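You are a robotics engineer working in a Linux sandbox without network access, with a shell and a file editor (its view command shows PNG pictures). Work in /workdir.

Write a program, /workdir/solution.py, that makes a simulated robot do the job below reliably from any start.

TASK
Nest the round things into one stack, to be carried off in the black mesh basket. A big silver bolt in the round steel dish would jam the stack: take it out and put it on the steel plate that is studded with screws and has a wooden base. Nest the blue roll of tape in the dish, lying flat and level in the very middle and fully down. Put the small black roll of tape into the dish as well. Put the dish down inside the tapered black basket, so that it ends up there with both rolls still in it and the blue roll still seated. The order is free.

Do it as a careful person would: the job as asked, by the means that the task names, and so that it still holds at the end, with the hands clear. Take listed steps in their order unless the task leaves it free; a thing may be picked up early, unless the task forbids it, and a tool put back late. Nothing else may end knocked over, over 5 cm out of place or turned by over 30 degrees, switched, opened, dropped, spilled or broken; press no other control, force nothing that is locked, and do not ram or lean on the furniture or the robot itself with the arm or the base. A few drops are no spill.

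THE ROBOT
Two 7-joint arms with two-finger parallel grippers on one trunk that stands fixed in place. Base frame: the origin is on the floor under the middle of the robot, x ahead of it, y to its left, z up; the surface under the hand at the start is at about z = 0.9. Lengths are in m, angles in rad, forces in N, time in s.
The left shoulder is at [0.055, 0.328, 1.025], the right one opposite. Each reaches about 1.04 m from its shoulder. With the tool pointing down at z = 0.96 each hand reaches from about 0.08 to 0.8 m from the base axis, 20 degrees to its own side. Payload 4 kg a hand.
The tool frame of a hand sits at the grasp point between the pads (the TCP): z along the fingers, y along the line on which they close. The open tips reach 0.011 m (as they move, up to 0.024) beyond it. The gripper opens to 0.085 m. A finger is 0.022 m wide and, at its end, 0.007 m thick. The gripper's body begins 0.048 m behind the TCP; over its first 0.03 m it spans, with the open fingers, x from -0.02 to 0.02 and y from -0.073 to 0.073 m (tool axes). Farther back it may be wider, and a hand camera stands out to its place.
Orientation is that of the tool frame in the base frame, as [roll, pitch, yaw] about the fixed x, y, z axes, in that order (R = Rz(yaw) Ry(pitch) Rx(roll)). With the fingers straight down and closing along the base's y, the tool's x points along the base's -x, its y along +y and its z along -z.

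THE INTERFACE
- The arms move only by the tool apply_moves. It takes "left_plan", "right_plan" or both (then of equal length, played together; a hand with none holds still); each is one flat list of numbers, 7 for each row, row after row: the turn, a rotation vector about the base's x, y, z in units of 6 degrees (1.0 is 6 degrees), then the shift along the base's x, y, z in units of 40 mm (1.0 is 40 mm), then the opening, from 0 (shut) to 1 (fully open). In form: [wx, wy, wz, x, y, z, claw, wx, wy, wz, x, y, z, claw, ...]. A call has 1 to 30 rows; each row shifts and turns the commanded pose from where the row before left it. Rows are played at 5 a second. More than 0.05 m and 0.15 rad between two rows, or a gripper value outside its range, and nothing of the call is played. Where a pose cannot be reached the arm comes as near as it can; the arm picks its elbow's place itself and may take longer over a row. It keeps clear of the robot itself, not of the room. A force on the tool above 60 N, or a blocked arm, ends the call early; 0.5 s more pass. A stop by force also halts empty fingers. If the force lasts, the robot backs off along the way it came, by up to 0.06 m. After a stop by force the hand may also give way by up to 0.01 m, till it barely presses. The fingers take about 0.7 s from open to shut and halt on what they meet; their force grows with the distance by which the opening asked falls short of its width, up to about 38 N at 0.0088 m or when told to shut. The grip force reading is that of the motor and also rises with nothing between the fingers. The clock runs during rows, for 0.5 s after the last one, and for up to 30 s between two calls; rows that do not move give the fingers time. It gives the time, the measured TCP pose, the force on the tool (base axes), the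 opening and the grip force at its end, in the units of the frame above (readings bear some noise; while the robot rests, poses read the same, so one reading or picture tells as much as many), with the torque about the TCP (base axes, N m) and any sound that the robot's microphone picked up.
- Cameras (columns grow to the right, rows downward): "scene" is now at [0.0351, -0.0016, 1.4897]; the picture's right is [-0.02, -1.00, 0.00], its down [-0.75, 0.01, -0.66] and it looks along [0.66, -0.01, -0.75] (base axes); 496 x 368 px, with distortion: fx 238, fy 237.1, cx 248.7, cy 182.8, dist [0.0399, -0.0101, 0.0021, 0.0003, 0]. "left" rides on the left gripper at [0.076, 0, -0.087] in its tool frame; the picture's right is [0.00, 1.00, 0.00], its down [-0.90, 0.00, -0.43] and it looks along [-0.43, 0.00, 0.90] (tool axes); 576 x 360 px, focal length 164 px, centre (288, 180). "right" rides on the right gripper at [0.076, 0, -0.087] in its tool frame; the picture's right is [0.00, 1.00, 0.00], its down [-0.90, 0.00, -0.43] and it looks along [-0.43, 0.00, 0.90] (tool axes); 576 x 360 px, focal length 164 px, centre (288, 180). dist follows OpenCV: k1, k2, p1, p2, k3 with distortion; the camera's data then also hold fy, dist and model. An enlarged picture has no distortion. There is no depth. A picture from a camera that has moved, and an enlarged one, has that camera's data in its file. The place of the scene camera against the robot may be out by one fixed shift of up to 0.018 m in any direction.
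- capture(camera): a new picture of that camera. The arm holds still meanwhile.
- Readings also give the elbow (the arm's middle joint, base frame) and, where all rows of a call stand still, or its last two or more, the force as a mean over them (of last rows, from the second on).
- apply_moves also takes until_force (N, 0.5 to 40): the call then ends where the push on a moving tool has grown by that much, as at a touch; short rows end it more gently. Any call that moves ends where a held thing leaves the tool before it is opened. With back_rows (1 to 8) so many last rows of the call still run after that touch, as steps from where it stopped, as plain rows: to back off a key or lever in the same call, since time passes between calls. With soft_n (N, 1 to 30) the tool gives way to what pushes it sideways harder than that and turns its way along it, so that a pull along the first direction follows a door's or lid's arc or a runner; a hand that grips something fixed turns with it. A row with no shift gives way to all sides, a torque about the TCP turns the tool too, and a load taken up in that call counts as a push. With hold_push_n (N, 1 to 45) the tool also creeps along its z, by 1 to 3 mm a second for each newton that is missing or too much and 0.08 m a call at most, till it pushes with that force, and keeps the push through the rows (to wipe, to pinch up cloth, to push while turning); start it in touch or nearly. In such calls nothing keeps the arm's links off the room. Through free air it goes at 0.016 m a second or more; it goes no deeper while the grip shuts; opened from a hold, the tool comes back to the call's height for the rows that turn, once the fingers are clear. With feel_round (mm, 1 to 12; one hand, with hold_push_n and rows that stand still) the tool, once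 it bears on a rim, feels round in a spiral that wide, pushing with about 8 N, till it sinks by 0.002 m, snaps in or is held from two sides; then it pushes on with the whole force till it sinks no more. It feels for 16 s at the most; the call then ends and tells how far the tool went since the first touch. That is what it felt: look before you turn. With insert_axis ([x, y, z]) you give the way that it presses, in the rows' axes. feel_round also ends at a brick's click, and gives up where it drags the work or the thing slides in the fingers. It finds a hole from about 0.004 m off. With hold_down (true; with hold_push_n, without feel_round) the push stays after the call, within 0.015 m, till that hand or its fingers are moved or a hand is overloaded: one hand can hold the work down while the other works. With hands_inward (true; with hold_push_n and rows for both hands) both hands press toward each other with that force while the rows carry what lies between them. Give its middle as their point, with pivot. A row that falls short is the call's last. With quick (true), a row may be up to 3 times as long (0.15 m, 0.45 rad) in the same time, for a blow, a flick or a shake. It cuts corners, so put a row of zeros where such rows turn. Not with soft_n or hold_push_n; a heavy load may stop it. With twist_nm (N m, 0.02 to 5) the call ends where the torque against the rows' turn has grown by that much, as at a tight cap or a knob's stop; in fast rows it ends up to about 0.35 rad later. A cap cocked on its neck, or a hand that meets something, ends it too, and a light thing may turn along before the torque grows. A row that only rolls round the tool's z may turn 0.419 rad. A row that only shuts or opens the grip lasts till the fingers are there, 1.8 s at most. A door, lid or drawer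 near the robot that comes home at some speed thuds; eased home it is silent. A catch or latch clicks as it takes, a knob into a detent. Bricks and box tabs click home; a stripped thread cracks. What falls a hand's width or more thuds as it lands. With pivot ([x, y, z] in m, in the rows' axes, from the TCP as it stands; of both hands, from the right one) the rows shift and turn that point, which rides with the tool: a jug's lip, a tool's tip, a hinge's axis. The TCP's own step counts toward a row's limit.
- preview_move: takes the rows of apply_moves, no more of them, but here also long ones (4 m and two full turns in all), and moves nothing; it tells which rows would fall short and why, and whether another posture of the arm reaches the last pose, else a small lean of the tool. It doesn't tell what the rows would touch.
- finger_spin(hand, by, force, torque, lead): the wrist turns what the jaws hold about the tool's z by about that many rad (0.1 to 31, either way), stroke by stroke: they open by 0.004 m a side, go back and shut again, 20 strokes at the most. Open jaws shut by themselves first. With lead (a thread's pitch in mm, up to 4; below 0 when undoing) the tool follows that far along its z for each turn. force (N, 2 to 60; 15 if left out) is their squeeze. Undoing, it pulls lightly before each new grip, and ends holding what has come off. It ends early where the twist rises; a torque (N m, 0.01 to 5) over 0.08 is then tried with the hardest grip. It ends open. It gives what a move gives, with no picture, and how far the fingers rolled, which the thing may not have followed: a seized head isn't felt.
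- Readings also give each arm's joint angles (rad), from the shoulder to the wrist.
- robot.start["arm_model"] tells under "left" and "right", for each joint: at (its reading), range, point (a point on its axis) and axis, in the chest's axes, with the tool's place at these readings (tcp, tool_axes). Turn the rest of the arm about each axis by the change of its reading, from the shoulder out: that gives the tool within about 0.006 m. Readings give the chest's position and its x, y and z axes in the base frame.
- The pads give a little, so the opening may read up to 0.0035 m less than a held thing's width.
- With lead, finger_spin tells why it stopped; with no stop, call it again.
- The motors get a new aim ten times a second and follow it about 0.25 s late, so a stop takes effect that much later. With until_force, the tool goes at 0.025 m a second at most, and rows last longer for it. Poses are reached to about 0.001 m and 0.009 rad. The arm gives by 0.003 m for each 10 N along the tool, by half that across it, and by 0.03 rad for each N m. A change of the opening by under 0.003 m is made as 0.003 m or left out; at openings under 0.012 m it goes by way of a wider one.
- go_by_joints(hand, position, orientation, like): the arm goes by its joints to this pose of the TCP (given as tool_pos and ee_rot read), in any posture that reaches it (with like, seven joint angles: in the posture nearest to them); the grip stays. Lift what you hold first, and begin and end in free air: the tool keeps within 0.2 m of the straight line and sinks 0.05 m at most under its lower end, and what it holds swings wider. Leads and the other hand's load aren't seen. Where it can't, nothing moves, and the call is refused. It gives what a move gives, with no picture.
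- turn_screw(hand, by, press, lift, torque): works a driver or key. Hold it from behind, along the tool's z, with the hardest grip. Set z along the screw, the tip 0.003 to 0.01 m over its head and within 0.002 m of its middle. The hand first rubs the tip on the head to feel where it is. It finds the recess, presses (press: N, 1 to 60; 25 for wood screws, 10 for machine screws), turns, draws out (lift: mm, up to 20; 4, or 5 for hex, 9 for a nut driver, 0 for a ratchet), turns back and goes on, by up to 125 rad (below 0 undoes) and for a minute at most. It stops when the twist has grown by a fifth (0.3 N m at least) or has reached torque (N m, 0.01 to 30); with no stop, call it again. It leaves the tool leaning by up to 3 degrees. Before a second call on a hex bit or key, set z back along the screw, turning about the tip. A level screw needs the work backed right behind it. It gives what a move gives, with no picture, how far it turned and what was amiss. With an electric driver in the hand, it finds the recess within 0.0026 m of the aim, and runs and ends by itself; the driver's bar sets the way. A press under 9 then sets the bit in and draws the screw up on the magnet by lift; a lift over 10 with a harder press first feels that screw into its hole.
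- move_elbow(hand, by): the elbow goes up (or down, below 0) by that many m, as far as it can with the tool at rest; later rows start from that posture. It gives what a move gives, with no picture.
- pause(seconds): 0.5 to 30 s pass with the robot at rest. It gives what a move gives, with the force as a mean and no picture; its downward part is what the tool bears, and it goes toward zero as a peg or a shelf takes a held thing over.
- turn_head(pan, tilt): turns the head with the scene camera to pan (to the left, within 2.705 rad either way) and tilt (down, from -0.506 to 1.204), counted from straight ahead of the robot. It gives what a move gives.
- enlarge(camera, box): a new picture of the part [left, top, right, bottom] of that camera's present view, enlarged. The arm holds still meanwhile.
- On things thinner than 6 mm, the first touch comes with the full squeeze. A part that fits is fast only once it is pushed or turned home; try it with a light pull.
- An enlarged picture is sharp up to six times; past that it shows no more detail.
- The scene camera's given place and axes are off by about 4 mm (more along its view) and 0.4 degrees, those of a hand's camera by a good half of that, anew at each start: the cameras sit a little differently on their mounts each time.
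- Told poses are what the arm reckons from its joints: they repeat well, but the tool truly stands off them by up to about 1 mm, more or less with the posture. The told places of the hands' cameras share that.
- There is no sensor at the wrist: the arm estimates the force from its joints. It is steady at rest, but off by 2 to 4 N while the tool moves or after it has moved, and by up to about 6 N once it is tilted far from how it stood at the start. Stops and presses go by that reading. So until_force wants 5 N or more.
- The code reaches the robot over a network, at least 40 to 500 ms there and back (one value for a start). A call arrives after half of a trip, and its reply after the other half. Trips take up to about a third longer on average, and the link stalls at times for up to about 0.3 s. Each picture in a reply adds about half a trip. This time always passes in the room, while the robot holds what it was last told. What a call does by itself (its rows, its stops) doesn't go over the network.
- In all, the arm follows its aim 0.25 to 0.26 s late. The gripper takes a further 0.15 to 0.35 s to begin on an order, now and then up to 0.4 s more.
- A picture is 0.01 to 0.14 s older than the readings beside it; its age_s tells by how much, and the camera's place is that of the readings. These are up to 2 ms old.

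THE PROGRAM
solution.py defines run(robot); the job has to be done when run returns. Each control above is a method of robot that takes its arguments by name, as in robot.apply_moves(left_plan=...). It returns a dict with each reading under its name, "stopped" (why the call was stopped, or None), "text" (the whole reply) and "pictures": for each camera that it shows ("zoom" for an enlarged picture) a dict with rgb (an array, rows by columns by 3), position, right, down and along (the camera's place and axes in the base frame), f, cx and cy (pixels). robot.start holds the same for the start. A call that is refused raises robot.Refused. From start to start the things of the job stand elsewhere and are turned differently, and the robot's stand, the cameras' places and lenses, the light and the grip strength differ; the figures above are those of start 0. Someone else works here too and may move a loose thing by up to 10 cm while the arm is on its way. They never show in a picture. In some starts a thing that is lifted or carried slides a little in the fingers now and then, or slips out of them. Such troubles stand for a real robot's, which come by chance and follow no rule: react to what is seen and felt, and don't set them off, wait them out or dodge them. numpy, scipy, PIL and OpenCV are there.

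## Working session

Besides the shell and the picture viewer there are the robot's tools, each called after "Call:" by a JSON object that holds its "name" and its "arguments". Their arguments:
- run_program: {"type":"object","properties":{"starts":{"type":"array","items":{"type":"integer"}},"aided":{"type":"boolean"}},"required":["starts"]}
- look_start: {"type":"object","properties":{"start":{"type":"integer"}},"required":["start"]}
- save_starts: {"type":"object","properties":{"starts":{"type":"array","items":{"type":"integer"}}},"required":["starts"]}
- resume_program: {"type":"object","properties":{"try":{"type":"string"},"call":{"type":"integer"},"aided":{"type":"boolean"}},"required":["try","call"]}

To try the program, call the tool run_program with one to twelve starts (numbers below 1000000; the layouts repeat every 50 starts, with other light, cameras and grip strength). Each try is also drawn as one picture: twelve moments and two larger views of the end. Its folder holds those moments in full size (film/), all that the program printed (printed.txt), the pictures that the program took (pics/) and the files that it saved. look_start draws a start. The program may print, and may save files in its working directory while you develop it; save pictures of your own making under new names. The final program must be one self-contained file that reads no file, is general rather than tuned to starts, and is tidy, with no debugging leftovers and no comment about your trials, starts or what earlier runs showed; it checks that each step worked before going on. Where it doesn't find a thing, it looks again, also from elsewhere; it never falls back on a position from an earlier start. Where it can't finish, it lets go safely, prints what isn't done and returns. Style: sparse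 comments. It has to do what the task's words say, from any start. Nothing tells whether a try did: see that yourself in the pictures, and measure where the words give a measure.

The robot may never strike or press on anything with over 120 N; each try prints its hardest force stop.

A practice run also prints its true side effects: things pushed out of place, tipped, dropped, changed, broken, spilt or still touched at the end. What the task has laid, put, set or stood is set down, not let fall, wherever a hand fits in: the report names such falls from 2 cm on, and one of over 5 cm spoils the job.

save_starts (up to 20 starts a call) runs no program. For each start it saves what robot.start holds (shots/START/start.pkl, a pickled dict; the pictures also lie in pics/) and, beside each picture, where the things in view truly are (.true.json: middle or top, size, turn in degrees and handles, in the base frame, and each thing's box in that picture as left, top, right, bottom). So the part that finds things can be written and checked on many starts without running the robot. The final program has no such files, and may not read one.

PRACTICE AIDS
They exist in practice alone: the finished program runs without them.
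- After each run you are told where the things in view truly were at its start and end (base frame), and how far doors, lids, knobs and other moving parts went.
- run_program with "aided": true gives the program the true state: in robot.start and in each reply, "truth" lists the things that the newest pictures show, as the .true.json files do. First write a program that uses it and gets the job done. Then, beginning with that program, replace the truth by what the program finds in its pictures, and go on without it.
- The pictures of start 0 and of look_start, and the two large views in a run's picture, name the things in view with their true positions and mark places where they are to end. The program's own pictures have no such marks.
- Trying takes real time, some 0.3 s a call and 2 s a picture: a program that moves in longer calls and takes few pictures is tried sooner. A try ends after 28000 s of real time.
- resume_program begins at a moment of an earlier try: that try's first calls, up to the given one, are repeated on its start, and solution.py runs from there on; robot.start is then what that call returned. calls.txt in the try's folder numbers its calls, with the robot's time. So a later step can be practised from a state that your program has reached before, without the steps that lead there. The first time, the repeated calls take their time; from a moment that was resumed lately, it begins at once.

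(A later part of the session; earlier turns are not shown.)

```bash
cd /workdir && cat src/e_job.py
```

```text
# ---------------------------------------------------------------- the job

CENTRED, WITHIN_DISH = 0.0012, 0.012
ATTEMPTS = 10


class Job:
    def __init__(self, robot):
        self.link = Link(robot)
        self.left, self.right = self.arms = Arm(self.link, "left"), Arm(self.link, "right")
        self.at, self.facing = {}, {}
        self.bumps = []
        self.missed = {name: [] for name in NAMES}
        self.scene, self.scene_shift = None, np.zeros(3)

    # Seeing

    def note(self, name, sighting, slack):
        """Takes the thing to lie on what is under it, unless it is seen higher than that by more than slack."""
        height = self.support(name, sighting.foot)
        aloft = sighting.facing is None and sighting.foot[2] > height + slack
        self.at[name] = sighting.foot if aloft else at_height(sighting.foot, height)
        self.facing[name] = sighting.facing

    def support(self, name, place):
        """The height of what lies under the named thing at this place."""
        if name in ("basket", "plate"):
            return TABLE
        if name != "dish" and "dish" in self.at and apart(place, self.at["dish"]) < 0.05:
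            return self.at["dish"][2] + DISH_FLOOR
        if self.in_basket(place):
            return BASKET_FLOOR
        return PLATE_TOP if self.on_plate(place) else TABLE

    def in_basket(self, place):
        return apart(place, self.at["basket"]) < BASKET_FOOT

    def bolt_in_dish(self):
        return "bolt" not in self.at or apart(self.at["bolt"], self.at["dish"]) < SHAPES["dish"].radius

    def on_plate(self, place, margin=0.0):
        return "plate" in self.at and beyond(place, self.at["plate"], self.facing["plate"], PLATE).max() < -margin

    def spot(self, arm, name, guess, span):
        """Looks for a thing with a hand's camera, enlarged on the span round the guess."""
        return find(name, arm.look(outline(name, guess, span)), guess, span + 0.03)

    def spot_near(self, arm, name, guess):
        if name != "bolt":
            return self.spot(arm, name, guess, 0.13)
        # The thread shows only in strong enlargements.
        for place in guess + grid([0, 0.09, -0.09], [0, 0.09, -0.09], [0]):
            sighting = self.spot(arm, name, at_height(place, self.support(name, place)), 0.04)
            if sighting:
                return sighting
        return None

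    def see(self, arm, name, span=0.03):
        """Looks at a thing where it should be, then farther round; gives how far its place was off."""
        guess = self.at[name]
        sighting = self.spot(arm, name, guess, span)
        if sighting is None and name != "bolt":
            sighting = self.spot_near(arm, name, guess)
        if sighting is None:
            self.missed[name].append(guess)
            raise Trouble(f"the {NAMES[name]} is not in the {arm.side} hand's view")
        self.note(name, sighting, 0.007)
        return self.at[name] - guess

    def survey(self, name, views=SCENE_VIEWS):
        """Looks for a thing with the head's camera while the arms stand aside."""
        for arm in self.arms:
            self.park(arm)
        for pan, areas in views:
            if abs(np.subtract(self.link.readings["head pan, tilt"], [pan, HEAD_TILT])).max() > 0.02:
                self.link.call("turn_head", pan=pan, tilt=HEAD_TILT)
                self.scene = None
            if name == "basket" or self.scene is None:
                self.scene = shifted(self.link.enlarge("scene"), self.scene_shift)
            sightings = []
            for x, y, span in areas[name == "plate"]:
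                middle, picture = np.array([x, y, TABLE]), self.scene
                if name != "basket":
                    pixels = project(self.scene, circle(middle, span * 1.25, 16))
                    picture = shifted(self.link.enlarge("scene", pixels), self.scene_shift)
                sightings.append(find(name, picture, middle, span))
            sightings = [s for s in sightings if s and all(apart(s.foot, place) > 0.03 for place in self.missed[name])]
            if sightings:
                return max(sightings, key=lambda s: s.quality)
        return None

    def scout(self, name, places):
        """Looks for a thing with a hand's camera from above these places."""
        for place in places:
            arm = self.left if place[1] > self.at["basket"][1] + 0.15 else self.right
            if self.in_basket(place):
                self.look_into_basket()
            else:
                azimuth = bearing(place - arm.chain.shoulder)
                height = BASKET_TOP + 0.06 if apart(place, self.at["basket"]) < 0.27 else TABLE + 0.19
                position = at_height(place - heading(azimuth) * 0.07, height)
                self.make_way(arm)
                self.back_out(arm)
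                self.travel(arm, [within_reach(arm.chain, position, tool_axes(azimuth))], 1)
            sighting = self.spot_near(arm, name, at_height(place, self.support(name, place)))
            if sighting:
                return sighting
        return None

    def locate(self, name):
        """Finds a thing anew, from wherever it can be seen."""
        self.locate_basket()
        last = [self.at[name]] if name in self.at else []
        if name == "bolt":
            sighting = self.scout(name, last + list(np.linspace(self.at["dish"], self.at["plate"], 3)))
        else:
            inside = last and self.in_basket(last[0]) and self.scout(name, last)
            sighting = inside or self.survey(name, SCENE_VIEWS[:1])
            sighting = sighting or self.scout(name, last + [self.at["basket"], self.at["basket"] + [0.18, 0, 0]])
            sighting = sighting or self.survey(name, SCENE_VIEWS[1:]) or self.scout(name, SCOUTING)
        if sighting is None:
            self.missed[name].clear()
            raise Trouble(f"the {NAMES[name]} is nowhere to be seen")
        self.note(name, sighting, 0.012)

    def locate_closely(self, name):
        self.locate(name)
        if self.in_basket(self.at[name]):
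            self.look_into_basket()
            for thing in dict.fromkeys(["dish", name]):
                self.see(self.right, thing)

    def locate_basket(self):
        """Keeps the basket's place as the hand's camera gave it, unless it has clearly changed."""
        sighting = self.survey("basket")
        if sighting is None:
            self.missed["basket"].clear()
            raise Trouble("the basket is nowhere to be seen")
        ray = sighting.foot - self.scene["position"]
        foot = sighting.foot + ray * (TABLE - sighting.foot[2]) / ray[2]
        if apart(foot, self.at.setdefault("basket", foot)) > 0.012:
            self.shift_basket(foot - self.at["basket"])
        return foot

    def shift_basket(self, shift):
        for name in [name for name, place in self.at.items() if self.in_basket(place)]:
            self.at[name] = self.at[name] + shift

    def look_into_basket(self):
        def inside():
            chain, basket = self.right.chain, self.at["basket"]
            return within_reach(chain, basket + UP * 0.1, tool_axes(bearing(basket - chain.shoulder)))

        self.over_basket(inside)

    def over_basket(self, goal):
        """Brings the right hand over the basket as it stands now; gives the way down to the pose goal()."""
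        arm = self.right
        self.make_way(arm)
        for _ in range(4):
            descent = basket_descent(arm.chain, self.at["basket"], arm.balls, *goal())
            self.travel(arm, descent, 1)
            before = self.at["basket"]
            shift = self.see(arm, "basket")
            if np.linalg.norm(shift) > 0.005:
                self.at["basket"] = before
                self.shift_basket(shift)
            if np.linalg.norm(shift) < 0.03:
                return basket_descent(arm.chain, self.at["basket"], arm.balls, *goal())
        raise Trouble("the basket does not stay put")

    # Getting about

    def blocks(self, *but):
        blocks = [Block(self.at[name], heading(0), np.zeros(2), shape.radius, self.at[name][2] + shape.height)
                  for name, shape in SHAPES.items() if name in self.at and name not in but]
        if "plate" not in but:
            blocks.append(Block(self.at["plate"], self.facing["plate"], PLATE_BASE - 0.008, 0.0, PLATE_TOP))
        return blocks

    def travel(self, arm, ending, count):
        """Goes round the basket to the first poses of the ending."""
        arm.way_out = []
        if np.linalg.norm(arm.pose[0] - ending[0][0]) < 0.03 and np.linalg.norm(turn_between(arm.pose[1], ending[0][1])) < 0.2:
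            return arm.go(ending[:count], 0.02)
        for tries, need in ((8, 0.006), (60, 0.006), (300, 0.003), (100, -0.01)):
            found = best_route(arm.chain, arm.joints, [ending], [0], self.at["basket"], arm.balls, need, tries)
            if found and (found[2] > 0.02 or tries > 8):
                return arm.go(found[1][:3 + count])
        raise Trouble(f"there is no way for the {arm.side} arm")

    def back_out(self, arm):
        position, axes = arm.pose
        if apart(position, self.at["basket"]) < BASKET_MOUTH:
            arm.way_out = basket_descent(arm.chain, self.at["basket"], arm.balls, position, axes)[-2::-1]
        elif position[2] < TABLE + 0.09:
            arm.way_out.insert(0, within_reach(arm.chain, position + UP * 0.04 - axes[:, 2] * 0.03, axes))
        poses, arm.way_out = arm.way_out, []
        if poses:
            arm.go(poses, 0.018)

    def park(self, arm):
        home = home_joints(arm.chain)
        if abs(arm.joints - home).max() > 0.5:
            self.back_out(arm)
            self.travel(arm, [home_pose(arm.chain)], 1)
        if abs(arm.joints - home).max() > 0.5:
            arm.take_posture(home)

    def make_way(self, arm):
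        self.park(self.right if arm is self.left else self.left)

    def plan(self, arm, grasps, name):
        """A grasp for the named thing, or a set-down on it."""
        but = {name, "dish"} if name == "bolt" and self.bolt_in_dish() else {name}
        if self.on_plate(self.at[name]):
            but.add("plate")
        grasps = [shunning(grasp, self.bumps) for grasp in grasps]
        return plan_grasp(arm.chain, arm.joints, grasps, self.at["basket"], self.blocks(*but), arm.load)

    def stand_off(self, arm, plan):
        if plan is None:
            raise Trouble(f"the {arm.side} arm can't get there")
        self.make_way(arm)
        arm.way_out = []
        arm.go(plan.route[:4])
        arm.way_out = [plan.route[2]]

    def lift(self, arm, grasp):
        arm.go(approach(arm.chain, grasp, self.at["basket"])[1::-1], 0.012)

    # Taking and setting down

    def take(self, arm, name, grasps):
        """Picks up a thing with one of grasps(), looking twice on the way in."""
        for _ in range(5):
            facing = self.facing[name]
            plan = self.plan(arm, grasps(), name)
            if plan:
                arm.jaws(plan.grasp.opening)
            self.stand_off(arm, plan)
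            shift = self.see(arm, name)
            if np.linalg.norm(shift) > 0.012 or (facing is not None and abs(facing @ self.facing[name]) < 0.99):
                continue
            over, axes = plan.route[4]
            arm.settle((over + shift, axes))
            more = self.see(arm, name, 0.012)
            if np.linalg.norm(more) > 0.012:
                arm.go([plan.route[3]], 0.015)
                continue
            grasp = plan.grasp._replace(position=plan.grasp.position + shift + more)
            if np.linalg.norm(more) > 0.002:
                arm.settle((over + shift + more, axes))
            self.pinch(arm, name, grasp)
            self.lift(arm, grasp)
            return self.check_hold(arm)
        raise Trouble(f"the {NAMES[name]} does not stay put")

    def pinch(self, arm, name, grasp):
        if arm.feel([grasp[:2]]) > 0.004:
            self.bumps.append(finger_tips(grasp))
            raise Trouble(f"the fingers met something on the way to the {NAMES[name]}")
        arm.jaws(0.0)
        arm.hold = Hold(name, grasp, self.at[name])
        if not arm.grips():
            arm.release(grasp.opening)
            raise Trouble(f"the fingers missed the {NAMES[name]}")

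    def check_hold(self, arm):
        if not arm.grips():
            raise Trouble(f"the {NAMES[arm.hold.name]} is not in the fingers")

    def set_down(self, arm, plan, opening):
        """From the plan's stand-off on. A bolt that hangs head down is pushed flat, if need be sideways."""
        name, (position, axes) = arm.hold.name, plan.grasp[:2]
        self.check_hold(arm)
        for aside in (0, 0.035, -0.035) if name == "bolt" else (0,):
            goal = position + at_height(axes[:, 0] * aside, -0.002)
            if arm.feel([plan.route[4]] * (aside == 0) + [(goal, axes)], 25) < 0.02:
                break
        else:
            raise Trouble(f"something is under the {NAMES[name]}")
        self.at[name] = arm.hold.foot_at(goal + UP * 0.002, axes)
        arm.release(opening)
        self.lift(arm, plan.grasp._replace(position=goal))

    def set_aside(self, arm, reach=0.7):
        """Sets the held thing down on bare table, within reach of the right shoulder."""
        hold = arm.hold
        self.back_out(arm)
        spots, room = free_spots(self.scene, hold.name, hold.foot)
        too_far = np.maximum(np.linalg.norm((spots - self.right.chain.shoulder)[:, :2], axis=1) - reach, 0)
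        crowded = np.maximum(0.035 - room, 0) + np.maximum(0.24 - np.linalg.norm(spots - self.at["basket"], axis=1), 0)
        prices = np.linalg.norm(spots - hold.foot, axis=1) + 20 * (crowded + too_far)
        prices[(room < 0.01) | (arm is self.left) & (spots[:, 1] < self.at["basket"][1])] = np.inf
        options = []
        for _ in range(5):
            best = prices.argmin()
            if np.isfinite(prices[best]):
                options += [hold.standing(spots[best], a, 3 * prices[best]) for a in np.radians(np.arange(0, 360, 10))]
            prices[np.linalg.norm(spots - spots[best], axis=1) < 0.06] = np.inf
        plan = self.plan(arm, options, hold.name)
        self.stand_off(arm, plan)
        self.set_down(arm, plan, hold.grasp.opening)

    # The steps

    def get_ready(self):
        for arm in self.arms:
            if abs(arm.joints - home_joints(arm.chain)).max() > 0.5 and "basket" not in self.at:
                position, axes = arm.pose
                arm.go([(at_height(home_pose(arm.chain)[0] * [0.85, 0.8, 1], max(position[2], TABLE + 0.25)), axes)])
                arm.take_posture(home_joints(arm.chain))
            arm.calibrate()
        self.locate_basket()
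        self.look_into_basket()
        near = self.at["basket"]
        error = near - self.locate_basket()
        if np.linalg.norm(error) > 0.045:
            raise Trouble("the basket has been moved")
        self.scene_shift += error
        self.at["basket"] = near

    def move_bolt(self):
        arm = self.left
        self.locate("plate")
        if self.bolt_in_dish():
            self.locate("dish")
        if "bolt" in self.at:
            self.locate("bolt")
        else:
            self.at["bolt"], self.facing["bolt"] = self.at["dish"] + UP * DISH_FLOOR, heading(np.pi / 2)
        if self.on_plate(self.at["bolt"], 0.01):
            return
        if self.on_plate(self.at["bolt"], -0.05):
            self.see(arm, "plate")
        self.take(arm, "bolt", lambda: bolt_grasps(self.at["bolt"], self.facing["bolt"]))
        for _ in range(4):
            angle = bearing(self.facing["plate"]) - bearing(self.facing["bolt"])
            options = [arm.hold.standing(at_height(self.at["plate"], PLATE_TOP), angle + flip) for flip in (0, np.pi)]
            plan, lane = self.plan(arm, options, "plate"), self.facing["plate"]
            self.stand_off(arm, plan)
            if np.linalg.norm(self.see(arm, "plate")) < 0.004 and abs(lane @ self.facing["plate"]) > 0.997:
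                break
        else:
            raise Trouble("the plate does not stay put")
        self.set_down(arm, plan, arm.hold.grasp.width + 0.011)
        self.see(arm, "bolt", 0.015)
        if not self.on_plate(self.at["bolt"]):
            raise Trouble("the bolt is not on the plate")

    def move_dish(self):
        arm = self.right
        self.locate_closely("dish")
        if self.in_basket(self.at["dish"]):
            return
        if not self.plan(arm, dish_grasps(self.at["dish"]), "dish"):
            self.fetch("dish", 0.74)
        self.take(arm, "dish", lambda: dish_grasps(self.at["dish"]))
        hold = arm.hold
        side = np.sign((hold.foot - hold.grasp.position) @ hold.grasp.axes[:, 1])
        azimuth = bearing(self.at["basket"] - arm.chain.shoulder) + side * np.radians(60)
        out = heading(azimuth)

        def resting():
            middle = self.at["basket"] - heading(azimuth - side * np.radians(15)) * 0.021
            position = at_height(middle + out * 0.0725, BASKET_FLOOR + hold.grasp.position[2] - hold.foot[2])
            return position, within_reach(arm.chain, position + UP * 0.03, tool_axes(azimuth, np.radians(12), side * np.pi / 2))[1]

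        # The dish goes in aslant; it meets the floor with one edge and levels out as the hand sinks.
        descent = self.over_basket(lambda: (resting()[0] - out * 0.017 + UP * 0.055, resting()[1]))
        position, axes = resting()
        arm.go(descent, 0.015)
        self.check_hold(arm)
        if arm.feel([(position - out * 0.004 + UP * 0.022, axes), (position - UP * 0.008, axes)], 30) > 0.035:
            raise Trouble("the dish did not come down in the basket")
        self.at["dish"] = at_height(position - out * 0.065, BASKET_FLOOR)
        arm.release(0.026)
        arm.go([(position + UP * 0.04 - out * 0.012, axes)] + descent[-2::-1], 0.015)
        self.look_into_basket()
        self.see(arm, "dish")
        if not self.in_basket(self.at["dish"]):
            raise Trouble("the dish is not in the basket")

    def nest_grasps(self, name, foot):
        """Pinches, tilts and grasps for a roll that lies level at this place in the basket, best first."""
        rated = []
        for pinch in NESTING[name]:
            for tilt in np.radians(np.arange(3, 22, 3)):
                grasps = [g._replace(opening=g.width + 0.008) for g in roll_grasps(name, foot, [pinch], [tilt])]
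                for price, grasp in rank_grasps(self.right.chain, grasps, self.at["basket"], [], -0.002)[:1]:
                    off_middle = (foot - self.at["dish"]) @ grasp.axes[:, 1]
                    rated.append((price + 60 * off_middle * np.sign(pinch.offset), pinch, tilt, grasp))
        if not rated:
            raise Trouble(f"there is no room for the hand at the {NAMES[name]}'s place in the basket")
        return [item[1:] for item in sorted(rated, key=lambda item: item[0])]

    def bring_roll(self, name):
        """Ends with the roll in the right hand, just above its place in the dish."""
        arm = self.right
        ways = self.nest_grasps(name, self.at["dish"] + UP * DISH_FLOOR)
        pinch, tilt, aim = ways[0]

        def grasps():
            return roll_grasps(name, self.at[name], [pinch], [tilt])

        plan = self.plan(arm, grasps(), name)
        if plan is None or plan.price > -0.9:
            self.fetch(name, 0.655 + WRIST_TO_TCP * np.sin(tilt))
            for pinch, tilt, aim in ways:
                if self.plan(arm, grasps(), name):
                    break
        self.take(arm, name, grasps)
        angle = bearing(aim.axes[:, 1]) - bearing(arm.hold.grasp.axes[:, 1])
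        arm.go(self.over_basket(lambda: arm.hold.standing(self.at["dish"] + UP * (DISH_FLOOR + 0.04), angle)[:2]), 0.015)
        self.check_hold(arm)

    def reach_in(self, pose):
        """Brings the empty right hand to a pose deep in the basket."""
        arm = self.right
        if np.linalg.norm(arm.pose[0] - pose[0]) < 0.08 and np.linalg.norm(turn_between(arm.pose[1], pose[1])) < 0.5:
            arm.go([pose], 0.012)
        else:
            self.back_out(arm)
            arm.go(self.over_basket(lambda: pose), 0.015)

    def nudge_blue(self, extra):
        """Pushes the blue roll toward the dish's middle from inside its hole; gives how far it ends short."""
        arm, foot = self.right, self.at["blue"]
        goal = at_height(self.at["dish"], foot[2])
        rated = rank_grasps(arm.chain, list(nudges(foot, goal, arm.pose[1])), self.at["basket"], [], -0.002)
        if not rated:
            raise Trouble("there is no room for the hand at the blue roll")
        end, way = rated[0][1], unit(goal - foot)
        arm.jaws(end.opening)
        self.reach_in((end.position - way * 0.012 + UP * 0.035, end.axes))
        shift = self.see(arm, "blue", 0.012)
        start = end.position + shift - way * (apart(foot, goal) + 0.004)
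        arm.settle((start + UP * 0.02, end.axes))
        if arm.feel([(start, end.axes)], 8) > 0.004:
            raise Trouble("the fingers missed the blue roll's hole")
        arm.go([(end.position + shift + way * extra, end.axes)], 0.002)
        arm.go([(start, end.axes), (start - way * 0.008 + UP * 0.04, end.axes)], 0.008)
        self.see(arm, "blue", 0.012)
        self.see(arm, "dish", 0.012)
        return (self.at["dish"] - self.at["blue"])[:2] @ way[:2]

    def retake(self, name):
        """Takes hold of a roll that lies amiss in the basket and lifts it a little."""
        arm = self.right
        pinch, _, grasp = self.nest_grasps(name, self.at[name])[0]
        above = (grasp.position + UP * 0.045, grasp.axes)
        arm.jaws(pinch.opening if name == "black" else grasp.opening)
        self.reach_in(above)
        shift = self.see(arm, name, 0.015)
        arm.settle((above[0] + shift, grasp.axes))
        self.pinch(arm, name, grasp._replace(position=grasp.position + shift))
        arm.go([(grasp.position + shift + UP * 0.007, grasp.axes)], 0.008)

    def fetch(self, name, reach):
        """Brings a round thing from afar to where the right hand can take it from above."""
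        def grasps():
            if name == "dish":
                return dish_grasps(self.at[name])
            return roll_grasps(name, self.at[name], FETCHING[name], np.radians(np.arange(9, 67, 3)))

        plans = [(self.plan(arm, grasps(), name), arm) for arm in self.arms]
        plans = [(plan.price, arm) for plan, arm in plans if plan]
        if not plans:
            raise Trouble(f"the {NAMES[name]} is out of reach")
        arm = min(plans, key=lambda item: item[0])[1]
        self.take(arm, name, grasps)
        self.set_aside(arm, reach)

    def bring_over(self, target):
        """Centres the held roll over the target, going by where the camera sees it in the hand."""
        arm = self.right
        position, axes = arm.pose
        sighting = self.spot(arm, arm.hold.name, arm.hold.foot_at(position, axes), 0.015)
        if sighting is None:
            raise Trouble(f"the {NAMES[arm.hold.name]} can't be made out in the hand")
        arm.hold = arm.hold._replace(grasp=arm.hold.grasp._replace(position=position, axes=axes), foot=sighting.foot)
        if apart(target, sighting.foot) > 0.0006:
            arm.settle((position + at_height(target - sighting.foot, 0), axes))

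    def lower_roll(self, by):
        arm = self.right
        position, axes = arm.pose
        if arm.feel([(position - UP * by, axes)], 9) > 0.012:
            raise Trouble(f"the {NAMES[arm.hold.name]} did not go down into the dish")

    def leave_roll(self, play):
        arm, name = self.right, self.right.hold.name
        arm.release(arm.gap + play)
        position, axes = arm.pose
        self.at[name] = self.at["dish"] + UP * DISH_FLOOR
        arm.go([(position + UP * 0.045, axes)], 0.008)
        self.see(arm, name, 0.015)
        self.see(arm, "dish", 0.012)

    def seated(self, name, within=WITHIN_DISH):
        if name not in self.at:
            return False
        floor = self.at["dish"] + UP * DISH_FLOOR
        return apart(self.at[name], floor) < within and self.at[name][2] < floor[2] + 0.005

    def nest_blue(self):
        arm = self.right
        self.locate_closely("blue")
        if not self.seated("blue"):
            if self.in_basket(self.at["blue"]):
                self.retake("blue")
            else:
                self.bring_roll("blue")
                self.bring_over(self.at["dish"])
                self.lower_roll(arm.hold.foot[2] - self.at["dish"][2] - DISH_FLOOR - 0.008)
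            self.see(arm, "dish", 0.012)
            self.bring_over(self.at["dish"])
            self.lower_roll(arm.hold.foot[2] - self.at["dish"][2] - DISH_FLOOR + 0.002)
            # There is next to no room between the outer finger and the dish's wall.
            self.leave_roll(0.0035)
        extra = 0.0
        for _ in range(4):
            if self.seated("blue", CENTRED) or not self.seated("blue"):
                break
            extra += 0.6 * np.clip(self.nudge_blue(extra), -0.003, 0.003)
        if not self.seated("blue", 2 * CENTRED):
            raise Trouble("the blue roll is not in the middle of the dish")

    def nest_black(self):
        self.locate_closely("black")
        if not self.seated("black"):
            if self.in_basket(self.at["black"]):
                self.retake("black")
            else:
                self.bring_roll("black")
            self.see(self.right, "blue", 0.012)
            self.bring_over(self.at["blue"])
            # The fingers don't fit into the blue roll's hole, so they stop just above it.
            self.lower_roll(self.right.tip_height - self.at["dish"][2] - DISH_FLOOR - SHAPES["blue"].height - 0.0015)
            self.leave_roll(0.009)
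        self.see(self.right, "blue", 0.012)
        if not self.seated("black"):
            raise Trouble("the black roll does not lie on the dish's floor")

    # The whole

    def empty_hand(self, arm):
        if arm.hold:
            self.link.call("pause", seconds=1)
            if arm.gap > EMPTY:
                return self.set_aside(arm)
            self.at[arm.hold.name] = at_height(arm.hold.foot_at(*arm.pose), TABLE)
            arm.release(arm.hold.grasp.width + 0.012)

    def let_go(self, arm):
        """Lowers what is still held until it bears on something."""
        if arm.hold:
            position, axes = arm.pose
            arm.feel([(at_height(position, min(position[2], TABLE + 0.02)), axes)], 9)
            arm.release(min(arm.gap + 0.02, FULL_OPEN))

    def insist(self, step):
        for _ in range(ATTEMPTS):
            try:
                for arm in self.arms:
                    self.empty_hand(arm)
                step()
                return True
            except Trouble as trouble:
                print(f"Setback: {trouble}")
        return False

    def work(self):
        if not self.insist(self.get_ready):
            return
        self.insist(self.move_bolt)
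        if self.bolt_in_dish() or not self.insist(self.move_dish):
            return
        self.insist(self.nest_blue)
        if self.seated("blue") and self.insist(self.nest_black):
            self.insist(self.move_bolt)

    def stand_back(self):
        for action, arm in product((self.empty_hand, self.let_go, self.park), self.arms):
            try:
                if "basket" in self.at:
                    action(arm)
            except Trouble as trouble:
                print(f"Setback: {trouble}")

    def lacks(self):
        goals = {"the bolt is not on the steel plate": "bolt" in self.at and self.on_plate(self.at["bolt"]),
                 "the dish is not in the basket": "dish" in self.at and self.in_basket(self.at["dish"]),
                 "the blue roll is not seated in the middle of the dish": self.seated("blue", 2 * CENTRED),
                 "the black roll is not in the dish": self.seated("black")}
        return [words for words, met in goals.items() if not met]

    def do(self):
        self.work()
        self.stand_back()
        print("\n".join(f"Not done: {words}" for words in self.lacks()) or "Done.")


def run(robot):
    Job(robot).do()
```

```bash
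cd /workdir && cat src/a_base.py src/b_plan.py
```

```text
"""Bolt onto the test plate, dish into the basket, then both rolls into the dish."""
from collections import namedtuple
from itertools import product

import cv2
import numpy as np
from scipy.spatial.transform import Rotation

TABLE = 0.9
UP = np.array([0.0, 0.0, 1.0])
EMPTY, FULL_OPEN = 0.0012, 0.085
FINGER_WIDTH = 0.022
FOREARM = 0.045
WRIST_TO_TCP = 0.3095
EASY_STRETCH, MAX_STRETCH = 0.7, 0.722

Round = namedtuple("Round", "radius bore height")
SHAPES = {
    "blue": Round(0.055, 0.038, 0.025),
    "black": Round(0.031, 0.0175, 0.019),
    "dish": Round(0.075, 0.063, 0.042),
}
BOLT_WIDTH, BOLT_LENGTH, THREAD_PITCH = 0.01, 0.058, 0.0015
DISH_FLOOR = 0.014
DISH_FLARE = np.radians(18)
BASKET_FOOT, BASKET_MOUTH, BASKET_TOP = 0.104, 0.126, TABLE + 0.29
BASKET_FLOOR = TABLE + 0.004
PLATE, PLATE_BASE, PLATE_TOP = np.array([0.19, 0.1]), np.array([0.22, 0.13]), TABLE + 0.03
NAMES = {"bolt": "bolt", "plate": "steel plate", "dish": "dish", "basket": "basket",
         "blue": "blue roll", "black": "black roll"}


class Trouble(Exception):
    """A step did not work; it may be tried again."""


# ---------------------------------------------------------------- geometry

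def unit(v):
    v = np.asarray(v, float)
    return v / np.linalg.norm(v)


def heading(angle):
    return np.array([np.cos(angle), np.sin(angle), 0.0])


def bearing(v):
    return np.arctan2(v[1], v[0])


def at_height(p, z):
    return np.array([p[0], p[1], z])


def apart(a, b):
    return np.hypot(a[0] - b[0], a[1] - b[1])


def beyond(points, centre, lane, size):
    """How far points lie outside a level rectangle, along and across its lane."""
    return abs((points - centre) @ np.column_stack([lane, np.cross(UP, lane)])) - size / 2


def turn(vector):
    return Rotation.from_rotvec(vector).as_matrix()


def turn_between(a, b):
    return Rotation.from_matrix(b @ np.swapaxes(a, -1, -2)).as_rotvec()


def tool_axes(azimuth, tilt=0.0, spin=0.0):
    """Fingers down, swung out by tilt toward azimuth; with no spin the camera is on top."""
    out = heading(azimuth)
    side = np.cross(out, UP)
    return turn(side * tilt) @ np.column_stack([out, side, -UP]) @ turn(UP * spin)


def circle(centre, radius, count):
    a = np.arange(count) * 2 * np.pi / count
    return np.asarray(centre) + radius * np.column_stack([np.cos(a), np.sin(a), 0 * a])


def grid(*axes):
    return np.stack(np.meshgrid(*axes, indexing="ij"), -1).reshape(-1, len(axes))


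def tip_reach(opening):
    """How far the finger tips stand beyond the TCP."""
    return np.sqrt(0.0575 ** 2 - (opening / 2 - 0.0055) ** 2) - 0.033


# ---------------------------------------------------------------- arm model and clearance

def hand_balls(opening):
    """The hand as balls (x, y, z, radius) in the tool frame: fingers, and the rest."""
    half, tip, part = opening / 2, tip_reach(opening), opening / FULL_OPEN
    pivot = np.array([half + 0.024, tip - 0.047])
    knuckle = np.array([0.054 + 0.006 * part, -0.06 - 0.022 * part])
    fingers = [(0.0, half + 0.006, tip - 0.018, 0.01), (0.0, half + 0.008, tip - 0.036, 0.012)]
    body = [(0.0, 0.02, -0.07, 0.022), (-0.045, 0.014, -0.087, 0.011), (-0.045, 0.014, -0.108, 0.011),
            (0.055, 0.032, -0.148, 0.015)]
    for x in (-1, 1):
        fingers.append((0.007 * x, half + 0.0035, tip - 0.004, 0.004))
        body += [(0.007 * x, *pivot, 0.008), (0.011 * x, *knuckle, 0.008),
                 (0.01 * x, *(pivot + knuckle) / 2, 0.008)]
    middle = [(0.08, 0.0, -0.094, 0.021), (0.06, 0.0, -0.148, 0.018), (0.0, 0.0, -0.27, 0.05),
              (0.0, 0.0, -WRIST_TO_TCP, 0.058)]
    middle += [(0.0, 0.0, -z, 0.039) for z in (0.115, 0.145, 0.175, 0.205, 0.235)]
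    mirror = [1, -1, 1, 1]
    fingers, body = np.array(fingers), np.array(body)
    return np.vstack([fingers, fingers * mirror]), np.vstack([body, body * mirror, middle])


def loaded(opening, load=None):
    return np.vstack(hand_balls(opening) + (() if load is None else (load,)))


def load_balls(name, foot, position, axes):
    """A round thing that stands level at foot, as balls in the frame of a tool pose."""
    shape = SHAPES[name]
    top = circle(foot + UP * (shape.height - 0.004), shape.radius - 0.004, 20)
    if name == "dish":
        bottom = circle(foot + UP * (DISH_FLOOR + 0.001), shape.bore - 0.002, 20)
    else:
        bottom = circle(foot + UP * 0.004, shape.radius - 0.004, 20)
    points = (np.vstack([top, bottom]) - position) @ axes
    return np.column_stack([points, np.full(len(points), 0.004)])


def place_balls(balls, position, axes):
    return position[..., None, :] + balls[:, :3] @ np.swapaxes(axes, -1, -2)


def basket_gap(points, radii, basket):
    r = np.hypot(points[..., 0] - basket[0], points[..., 1] - basket[1]) - BASKET_FOOT
    z = points[..., 2] - TABLE
    dr, dz = BASKET_MOUTH - BASKET_FOOT, BASKET_TOP - TABLE
    s = np.clip((r * dr + z * dz) / (dr * dr + dz * dz), 0, 1)
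    return (np.hypot(r - s * dr, z - s * dz) - radii).min(-1) - 0.003


def trunk_gap(points, radii):
    return (np.hypot(points[..., 0], np.maximum(abs(points[..., 1]) - 0.05, 0)) - 0.09 - radii).min(-1)


# A rectangle, grown all round by the radius.
Block = namedtuple("Block", "centre lane size radius top")


def low_gap(points, radii, blocks, floor=TABLE):
    """Clearance from the table and from the low things on it."""
    gap = points[..., 2] - floor
    for centre, lane, size, radius, top in blocks:
        r = np.linalg.norm(np.maximum(beyond(points, centre, lane, size), 0), axis=-1) - radius
        gap = np.minimum(gap, np.hypot(np.maximum(r, 0), np.maximum(points[..., 2] - top, 0)))
    return (gap - radii).min(-1)


class Chain:
    """Kinematics of one arm, for many joint vectors at once."""

    def __init__(self, start, side):
        model = start["arm_model"][side]
        chest, origin = np.array(start["chest axes"]).T, np.array(start["chest position"])
        self.zero = np.array(model["at"])
        self.low, self.high = np.array(model["range"]).T
        self.points = np.array(model["point"]) @ chest.T + origin
        self.axes = np.array([unit(chest @ a) for a in model["axis"]])
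        self.cross = np.array([np.cross(np.eye(3), a) for a in self.axes])
        self.tcp = chest @ model["tcp"] + origin
        self.tool = Rotation.from_matrix(chest @ np.array(model["tool_axes"]).T).as_matrix()
        self.shoulder = self.points[1]

    def forward(self, q):
        rot, shift = np.broadcast_to(np.eye(3), (len(q), 3, 3)), 0.0
        points, axes = [], []
        for point, axis, k, d in zip(self.points, self.axes, self.cross, (q - self.zero).T[..., None, None]):
            points.append(rot @ point + shift)
            axes.append(rot @ axis)
            rot = rot @ (np.eye(3) + np.sin(d) * k + (1 - np.cos(d)) * (k @ k))
            shift = points[-1] - rot @ point
        return rot @ self.tcp + shift, rot @ self.tool, np.stack(points, 1), np.stack(axes, 1)

    def follow(self, q, position, axes, rounds=2):
        """Least joint motion to the given poses, which is how the arm itself moves."""
        for _ in range(rounds):
            tcp, tool, points, spins = self.forward(q)
            error = np.hstack([position - tcp, turn_between(tool, axes)])
            jt = np.concatenate([np.cross(spins, tcp[:, None] - points), spins], 2)
            gram = np.swapaxes(jt, 1, 2) @ jt + 2e-5 * np.eye(6)
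            step = (jt @ np.linalg.solve(gram, error[..., None]))[..., 0]
            q = q + step * (0.4 / np.maximum(0.4, abs(step).max(1)))[:, None]
        return q

    def stretch(self, position, axes):
        return np.linalg.norm(position - WRIST_TO_TCP * axes[..., 2] - self.shoulder, axis=-1)

    def wrist_bend(self, position, axes):
        """The angle between forearm and tool with the elbow up."""
        line = position - WRIST_TO_TCP * axes[..., 2] - self.shoulder
        length = np.linalg.norm(line, axis=-1)
        upper, fore = np.linalg.norm(self.points[[3, 5]] - self.points[[1, 3]], axis=1)
        at_wrist = np.arccos(np.clip((length ** 2 + fore ** 2 - upper ** 2) / (2 * length * fore), -1, 1))
        return np.arcsin(line[..., 2] / length) - at_wrist - np.arcsin(np.clip(axes[..., 2, 2], -1, 1))

    def rehearse(self, q, routes, basket, balls):
        """Plays routes (equally long lists of poses) in the model.

        Gives the clearance on each leg of each route (-1 where the arm can't follow) and the last joints.
        """
        q = np.tile(q, (len(routes), 1))
        gaps = []
        start, start_axes = self.forward(q)[:2]
        shares = np.array([0.15, 0.3, 0.45, 0.6, 0.8, 1.0])[:, None]
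        radii = np.r_[balls[:, 3], [FOREARM] * 5, 0.065]
        for leg in zip(*routes):
            goal, goal_axes = np.array([p for p, _ in leg]), np.array([a for _, a in leg])
            swing = turn_between(start_axes, goal_axes)
            steps = 2 + int(max(np.linalg.norm(goal - start, axis=1).mean() / 0.02, abs(swing).max() / 0.15))
            gap = np.ones(len(routes))
            for s in np.arange(1, steps + 1) / steps:
                position, axes = start + s * (goal - start), turn(s * swing) @ start_axes
                before, q = q, self.follow(q, position, axes)
                tcp, _, joints, _ = self.forward(q)
                forearm = joints[:, None, 5] + shares * (joints[:, None, 3] - joints[:, None, 5])
                points = np.concatenate([place_balls(balls, position, axes), forearm], 1)
                gap = np.min([gap, basket_gap(points, radii, basket), trunk_gap(points, radii)], 0)
                stuck = ((q < self.low + 0.06) | (q > self.high - 0.06)).any(1)
                stuck |= (np.linalg.norm(tcp - position, axis=1) > 0.003) | (abs(q - before).max(1) > 0.6)
                stuck |= self.stretch(position, axes) > MAX_STRETCH + 0.008
                gap[stuck | (forearm[:, :, 2].min(1) < TABLE + 0.12)] = -1
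            gaps.append(gap)
            start, start_axes = goal, goal_axes
        return np.array(gaps).T, q


# ---------------------------------------------------------------- planning

Grasp = namedtuple("Grasp", "position axes opening width rise cost")


# offset: from the roll's middle along the closing line; depth: of the finger's lowest corner.
Pinch = namedtuple("Pinch", "offset opening width depth cost")
FETCHING = {
    "blue": [Pinch(side * 0.046, 0.044, 0.02, 0.019, 0.0) for side in (-1, 1)],
    "black": [Pinch(0.0, FULL_OPEN, 0.062, 0.015, 0.0)] + [Pinch(side * 0.0228, 0.03, 0.0165, 0.0105, 0.8) for side in (-1, 1)],
}
NESTING = {
    "blue": [Pinch(side * 0.046, 0.038, 0.02, 0.015, 0.0) for side in (-1, 1)],
    "black": [Pinch(0.0, FULL_OPEN, 0.062, 0.0095, 0.0)],
}


def roll_grasps(name, foot, pinches, tilts):
    """Pinches across the whole roll or on its wall, the tool swung out about the closing line."""
    for azimuth in np.radians(np.arange(-120, 121, 4)):
        for tilt in tilts:
            axes = tool_axes(azimuth, tilt)
            for offset, opening, width, depth, cost in pinches:
                behind = depth * np.tan(tilt)
                ahead = min(depth / np.tan(max(tilt, 0.01)), FINGER_WIDTH * np.cos(tilt))
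                corner = foot + axes[:, 1] * offset + UP * (SHAPES[name].height - depth)
                corner += heading(azimuth) * (behind - ahead) * (0.5 if offset or tilt < 0.4 else 0.25)
                position = corner + axes[:, 0] * FINGER_WIDTH / 2 - axes[:, 2] * tip_reach(width)
                yield Grasp(position, axes, opening, width, depth + 0.012, cost + tilt)


def nudges(foot, goal, axes):
    """Where finger tips in the blue roll's hole end when they have pushed it from foot to goal."""
    way, opening = unit(goal - foot), 0.024
    corners = grid([-FINGER_WIDTH / 2, FINGER_WIDTH / 2], [-opening / 2 - 0.007, opening / 2 + 0.007])
    for grasp in roll_grasps("blue", goal, [Pinch(0.0, opening, opening, 0.011, 0.0)], np.radians(np.arange(3, 22, 3))):
        across = grasp.axes[:, 1]
        ahead = corners @ [np.cross(UP, across) @ way, across @ way]
        stroke = min(np.sqrt(SHAPES["blue"].bore ** 2 - (corners ** 2).sum(1) + ahead ** 2) - ahead)
        yield grasp._replace(position=grasp.position + way * (stroke - 0.0037),
                             cost=grasp.cost + np.linalg.norm(turn_between(axes, grasp.axes)))


def dish_grasps(foot):
    """Pinches on the rim with the pads along the flared wall."""
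    shape = SHAPES["dish"]
    for azimuth in np.radians(np.arange(0, 360, 7.5)):
        rim = foot - heading(azimuth) * (shape.radius - 0.0025) + UP * shape.height
        for spin in (-np.pi / 2, np.pi / 2):
            square = tool_axes(azimuth, DISH_FLARE, spin)
            for pitch in (0.0, -0.2, 0.2):
                axes = square @ turn([0, pitch, 0])
                depth = 0.021 - FINGER_WIDTH / 2 * abs(np.sin(pitch))
                position = rim + square[:, 2] * depth - axes[:, 2] * tip_reach(0.005)
                yield Grasp(position, axes, 0.028, 0.005, 0.032, 2 * abs(pitch))


def bolt_grasps(foot, direction):
    """Pinches across the middle of the shank or, for a bolt that lies close by something, from end to end."""
    pinches = [(0.0, 0.0, 0.03, BOLT_WIDTH, 0.0), (0.0, 0.0, 0.018, BOLT_WIDTH, 0.6)]
    pinches += [(np.pi / 2, aside, FULL_OPEN, BOLT_LENGTH, 1 + 60 * abs(aside)) for aside in (0, -0.005, 0.005, -0.009, 0.009)]
    leans = [(0.0, 0.0), *product(np.radians(np.arange(0, 360, 15)), np.radians([4, 8, 12, 16, 20, 25, 30, 36]))]
    for (yaw, aside, opening, width, cost), flip, (azimuth, tilt) in product(pinches, (0, np.pi), leans):
        axes = tool_axes(azimuth, tilt, azimuth - bearing(direction) - yaw - flip)
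        slant = abs(axes[2, 1])
        if slant < 0.3 and slant * width < 0.004:
            rise = 0.0022 + FINGER_WIDTH / 2 * abs(axes[2, 0]) + (width / 2 + 0.011) * slant
            tip = foot + UP * rise + np.cross(UP, direction) * aside - heading(azimuth) * 0.004 * np.tan(tilt)
            yield Grasp(tip - axes[:, 2] * tip_reach(width), axes, opening, width, 0.035, cost + 2 * tilt + 3 * slant)


def finger_tips(grasp):
    middle = grasp.position + grasp.axes[:, 2] * tip_reach(grasp.opening)
    return middle + np.outer([-0.5, 0.5], grasp.axes[:, 1] * grasp.opening)


def shunning(grasp, bumps):
    """The grasp, dearer the more its fingers come down where they have met something before."""
    for tips in bumps:
        nearest = np.linalg.norm(finger_tips(grasp)[:, None, :2] - tips[:, :2], axis=2).min(1)
        grasp = grasp._replace(cost=grasp.cost + np.exp(-nearest / 0.01).sum())
    return grasp


class Hold(namedtuple("Hold", "name grasp foot")):
    """A thing in the hand: the grasp that took it, and where it stood then."""

    def foot_at(self, position, axes):
        return position + axes @ self.grasp.axes.T @ (self.foot - self.grasp.position)

    def standing(self, spot, angle, cost=0.0):
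        """The hand's pose once the thing stands at spot, turned by angle."""
        swing = turn(UP * angle)
        return self.grasp._replace(position=spot + swing @ (self.grasp.position - self.foot),
                                   axes=swing @ self.grasp.axes, opening=self.grasp.width, cost=cost)


def within_reach(chain, position, axes):
    """The pose with the tool swung outward as far as the arm's length asks for."""
    side = np.cross(heading(bearing(position - chain.shoulder)), UP)
    options = turn(side * np.radians(np.arange(0, 61, 3))[:, None]) @ axes
    return position, options[np.argmin(np.maximum(chain.stretch(position, options), EASY_STRETCH))]


def approach(chain, grasp, basket):
    """The poses that lead to a grasp or a set-down: a stand-off to look from, one just above, and itself."""
    position, axes = grasp.position, grasp.axes
    over = position + UP * grasp.rise
    away = heading(bearing(position - 0.12 * axes[:, 2] - basket)) * (0.02 if apart(position, basket) < 0.27 else 0.0)
    return [within_reach(chain, over - axes[:, 2] * 0.04 + UP * 0.02 + away, axes), (over, axes), (position, axes)]


def detours(chain, start, goal, basket, count):
    """Triples of via poses between two poses, the plainest first."""
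    rng = np.random.default_rng(count)
    swing = turn_between(start[1], goal[1])
    low, high = np.maximum(sorted([start[0][2], goal[0][2]]), TABLE + 0.12)
    yield [(at_height(start[0] + s * (goal[0] - start[0]), high), turn(swing * s) @ start[1]) for s in (0.3, 0.5, 0.7)]
    for i in range(1, count):
        scatter = rng.uniform(-1, 1, (3, 3)) * min(1, (i - 1) / 5)
        ends = []
        for (position, axes), noise in zip((start, goal), scatter):
            back = np.clip(position[0] - 0.45, 0, 0.12)
            clear = -axes[:, 2] + 0.25 * heading(bearing(position - 0.12 * axes[:, 2] - basket)) + 0.3 * noise
            position = position + back * clear
            ends.append((at_height(position, np.clip(position[2], TABLE + 0.13, high + 0.1)), axes))
        weight = np.maximum([ends[0][0][0] - 0.4, ends[1][0][0] - 0.4], 0.02)
        hub = np.array([0.4, np.average([ends[0][0][1], ends[1][0][1]], weights=weight), 0.3 * low + 0.7 * high + 0.07])
        hub += scatter[2] * [0.12, 0.15, 0.06]
        plain = tool_axes(bearing(hub - chain.shoulder), np.radians(15))
        yield [ends[0], (hub, plain if i % 2 else turn(swing / 2) @ start[1]), ends[1]]


def best_route(chain, q, endings, costs, basket, balls, need, tries):
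    """The best way from joints q through one of the endings (lists of poses): its index, poses and clearance."""
    start = tuple(v[0] for v in chain.forward(q[None])[:2])
    index, routes, prices = [], [], []
    for i, (ending, cost) in enumerate(zip(endings, costs)):
        for vias in detours(chain, start, ending[0], basket, tries):
            vias = [within_reach(chain, *via) for via in vias]
            corners = np.array([p for p, _ in [start] + vias + ending[:1]])
            index.append(i)
            routes.append(vias + ending)
            prices.append(cost + np.linalg.norm(np.diff(corners, axis=0), axis=1).sum())
    gaps, last = chain.rehearse(q, routes, basket, balls)
    gap = gaps.min(1)
    merit = 20 * np.minimum(gap, 0.04) + 20 * np.minimum(gaps[:, 1:3].min(1), 0.05) - prices - 0.1 * abs(last[:, 6])
    merit[gap < need] = -np.inf
    best = int(np.argmax(merit))
    return (index[best], routes[best], gap[best]) if np.isfinite(merit[best]) else None


def rank_grasps(chain, grasps, basket, blocks, need):
    """The grasps that are in reach and leave room for the hand and forearm, as (price, grasp), best first."""
    rated = []
    for opening in {g.opening for g in grasps}:
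        group = [g for g in grasps if g.opening == opening]
        position, axes = np.array([g.position for g in group]), np.array([g.axes for g in group])
        fingers, body = hand_balls(opening)
        tips, points = place_balls(fingers, position, axes), place_balls(body, position, axes)
        wrist = position - WRIST_TO_TCP * axes[:, :, 2]
        forearm = wrist[:, None] + np.array([[0.08], [0.16], [0.24]]) * (chain.shoulder + UP * 0.3 - wrist)[:, None]
        room = np.min([basket_gap(points, body[:, 3], basket), basket_gap(tips, fingers[:, 3], basket),
                       basket_gap(forearm, FOREARM, basket), trunk_gap(points, body[:, 3]),
                       low_gap(points, body[:, 3], blocks), low_gap(tips, fingers[:, 3], blocks, -np.inf)], 0)
        rise = np.array([g.rise for g in group])[:, None] * UP
        room = np.minimum(room, basket_gap(points + rise[:, None], body[:, 3], basket))
        stretch = np.maximum(chain.stretch(position, axes), chain.stretch(position + rise, axes))
        offset = position - chain.shoulder
        skew = 1 - (offset[:, :2] * axes[:, :2, 2]).sum(1) / np.hypot(*offset[:, :2].T)
        twist = 1 - (offset[:, :2] * axes[:, :2, 0]).sum(1) / np.hypot(*offset[:, :2].T)
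        price = np.array([g.cost for g in group]) - 30 * np.minimum(room, 0.03) + 0.5 * skew + 0.1 * twist
        price += 15 * np.maximum(stretch - EASY_STRETCH, 0)
        rated += [(p, g) for p, g, ok in zip(price, group, (room > need) & (stretch < MAX_STRETCH)) if ok]
    return sorted(rated, key=lambda item: item[0])


Plan = namedtuple("Plan", "grasp route price")


def plan_grasp(chain, q, grasps, basket, blocks, load=None, need=0.006):
    """The best of the grasps that the arm can get to from joints q."""
    rated = rank_grasps(chain, grasps, basket, blocks, need)
    best = None
    for batch, tries in ((rated[:12], 6), (rated[:24], 25), (rated[24::1 + len(rated) // 50], 12)):
        for opening in {g.opening for _, g in batch}:
            group = [(p, g) for p, g in batch if g.opening == opening]
            found = best_route(chain, q, [approach(chain, g, basket) for _, g in group], [p for p, _ in group],
                               basket, loaded(opening, load), need, tries)
            if found:
                price, grasp = group[found[0]]
                plan = Plan(grasp, found[1], price - 30 * min(found[2], 0.03))
                best = plan if best is None or plan.price < best.price else best
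        if best and best.price < rated[0][0] - 0.6:
            break
    return best


def basket_descent(chain, basket, balls, position, axes):
    """Poses from above the basket's mouth down to the given one, leaning as far as the reach needs."""
    out = heading(bearing(basket - chain.shoulder))
    side = np.cross(out, UP)
    grid = np.meshgrid(np.arange(-3, 4) * 0.004, np.arange(-2, 3) * 0.004,
                       np.radians(np.arange(0, 13, 2)), np.radians([-3, 0, 3]))
    ahead, aside, pitch, roll = np.reshape(grid, (4, -1, 1))
    shifts, swings = UP * 0.035 + ahead * out + aside * side, turn(pitch * side + roll * out)
    effort = (0.08 * np.hypot(ahead, aside) + 0.01 * np.hypot(pitch, roll))[:, 0]
    poses = [(position, axes)]
    while place_balls(balls, *poses[0])[:, 2].min() < BASKET_TOP + 0.03:
        places, axes = poses[0][0] + shifts, swings @ poses[0][1]
        merit = np.minimum(basket_gap(place_balls(balls, places, axes), balls[:, 3], basket), 0.025) - effort
        merit -= 3 * np.maximum(chain.stretch(places, axes) - EASY_STRETCH, 0)
        merit -= 0.5 * np.maximum(chain.wrist_bend(places, axes) - 1.85, 0)
        best = np.argmax(merit)
        poses.insert(0, (places[best], axes[best]))
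    return poses


def home_pose(chain):
    out = np.sign(chain.shoulder[1]) * np.radians(35)
    return at_height(chain.shoulder + heading(out) * 0.38, TABLE + 0.22), tool_axes(out)


def home_joints(chain, swivel=0.0):
    seed = np.array([[-np.radians(35) + swivel, 0.2, swivel, 1.5, 0.0, 1.4, 0.0]])
    return chain.follow(seed, *(v[None] for v in home_pose(chain)), 20)[0]
```

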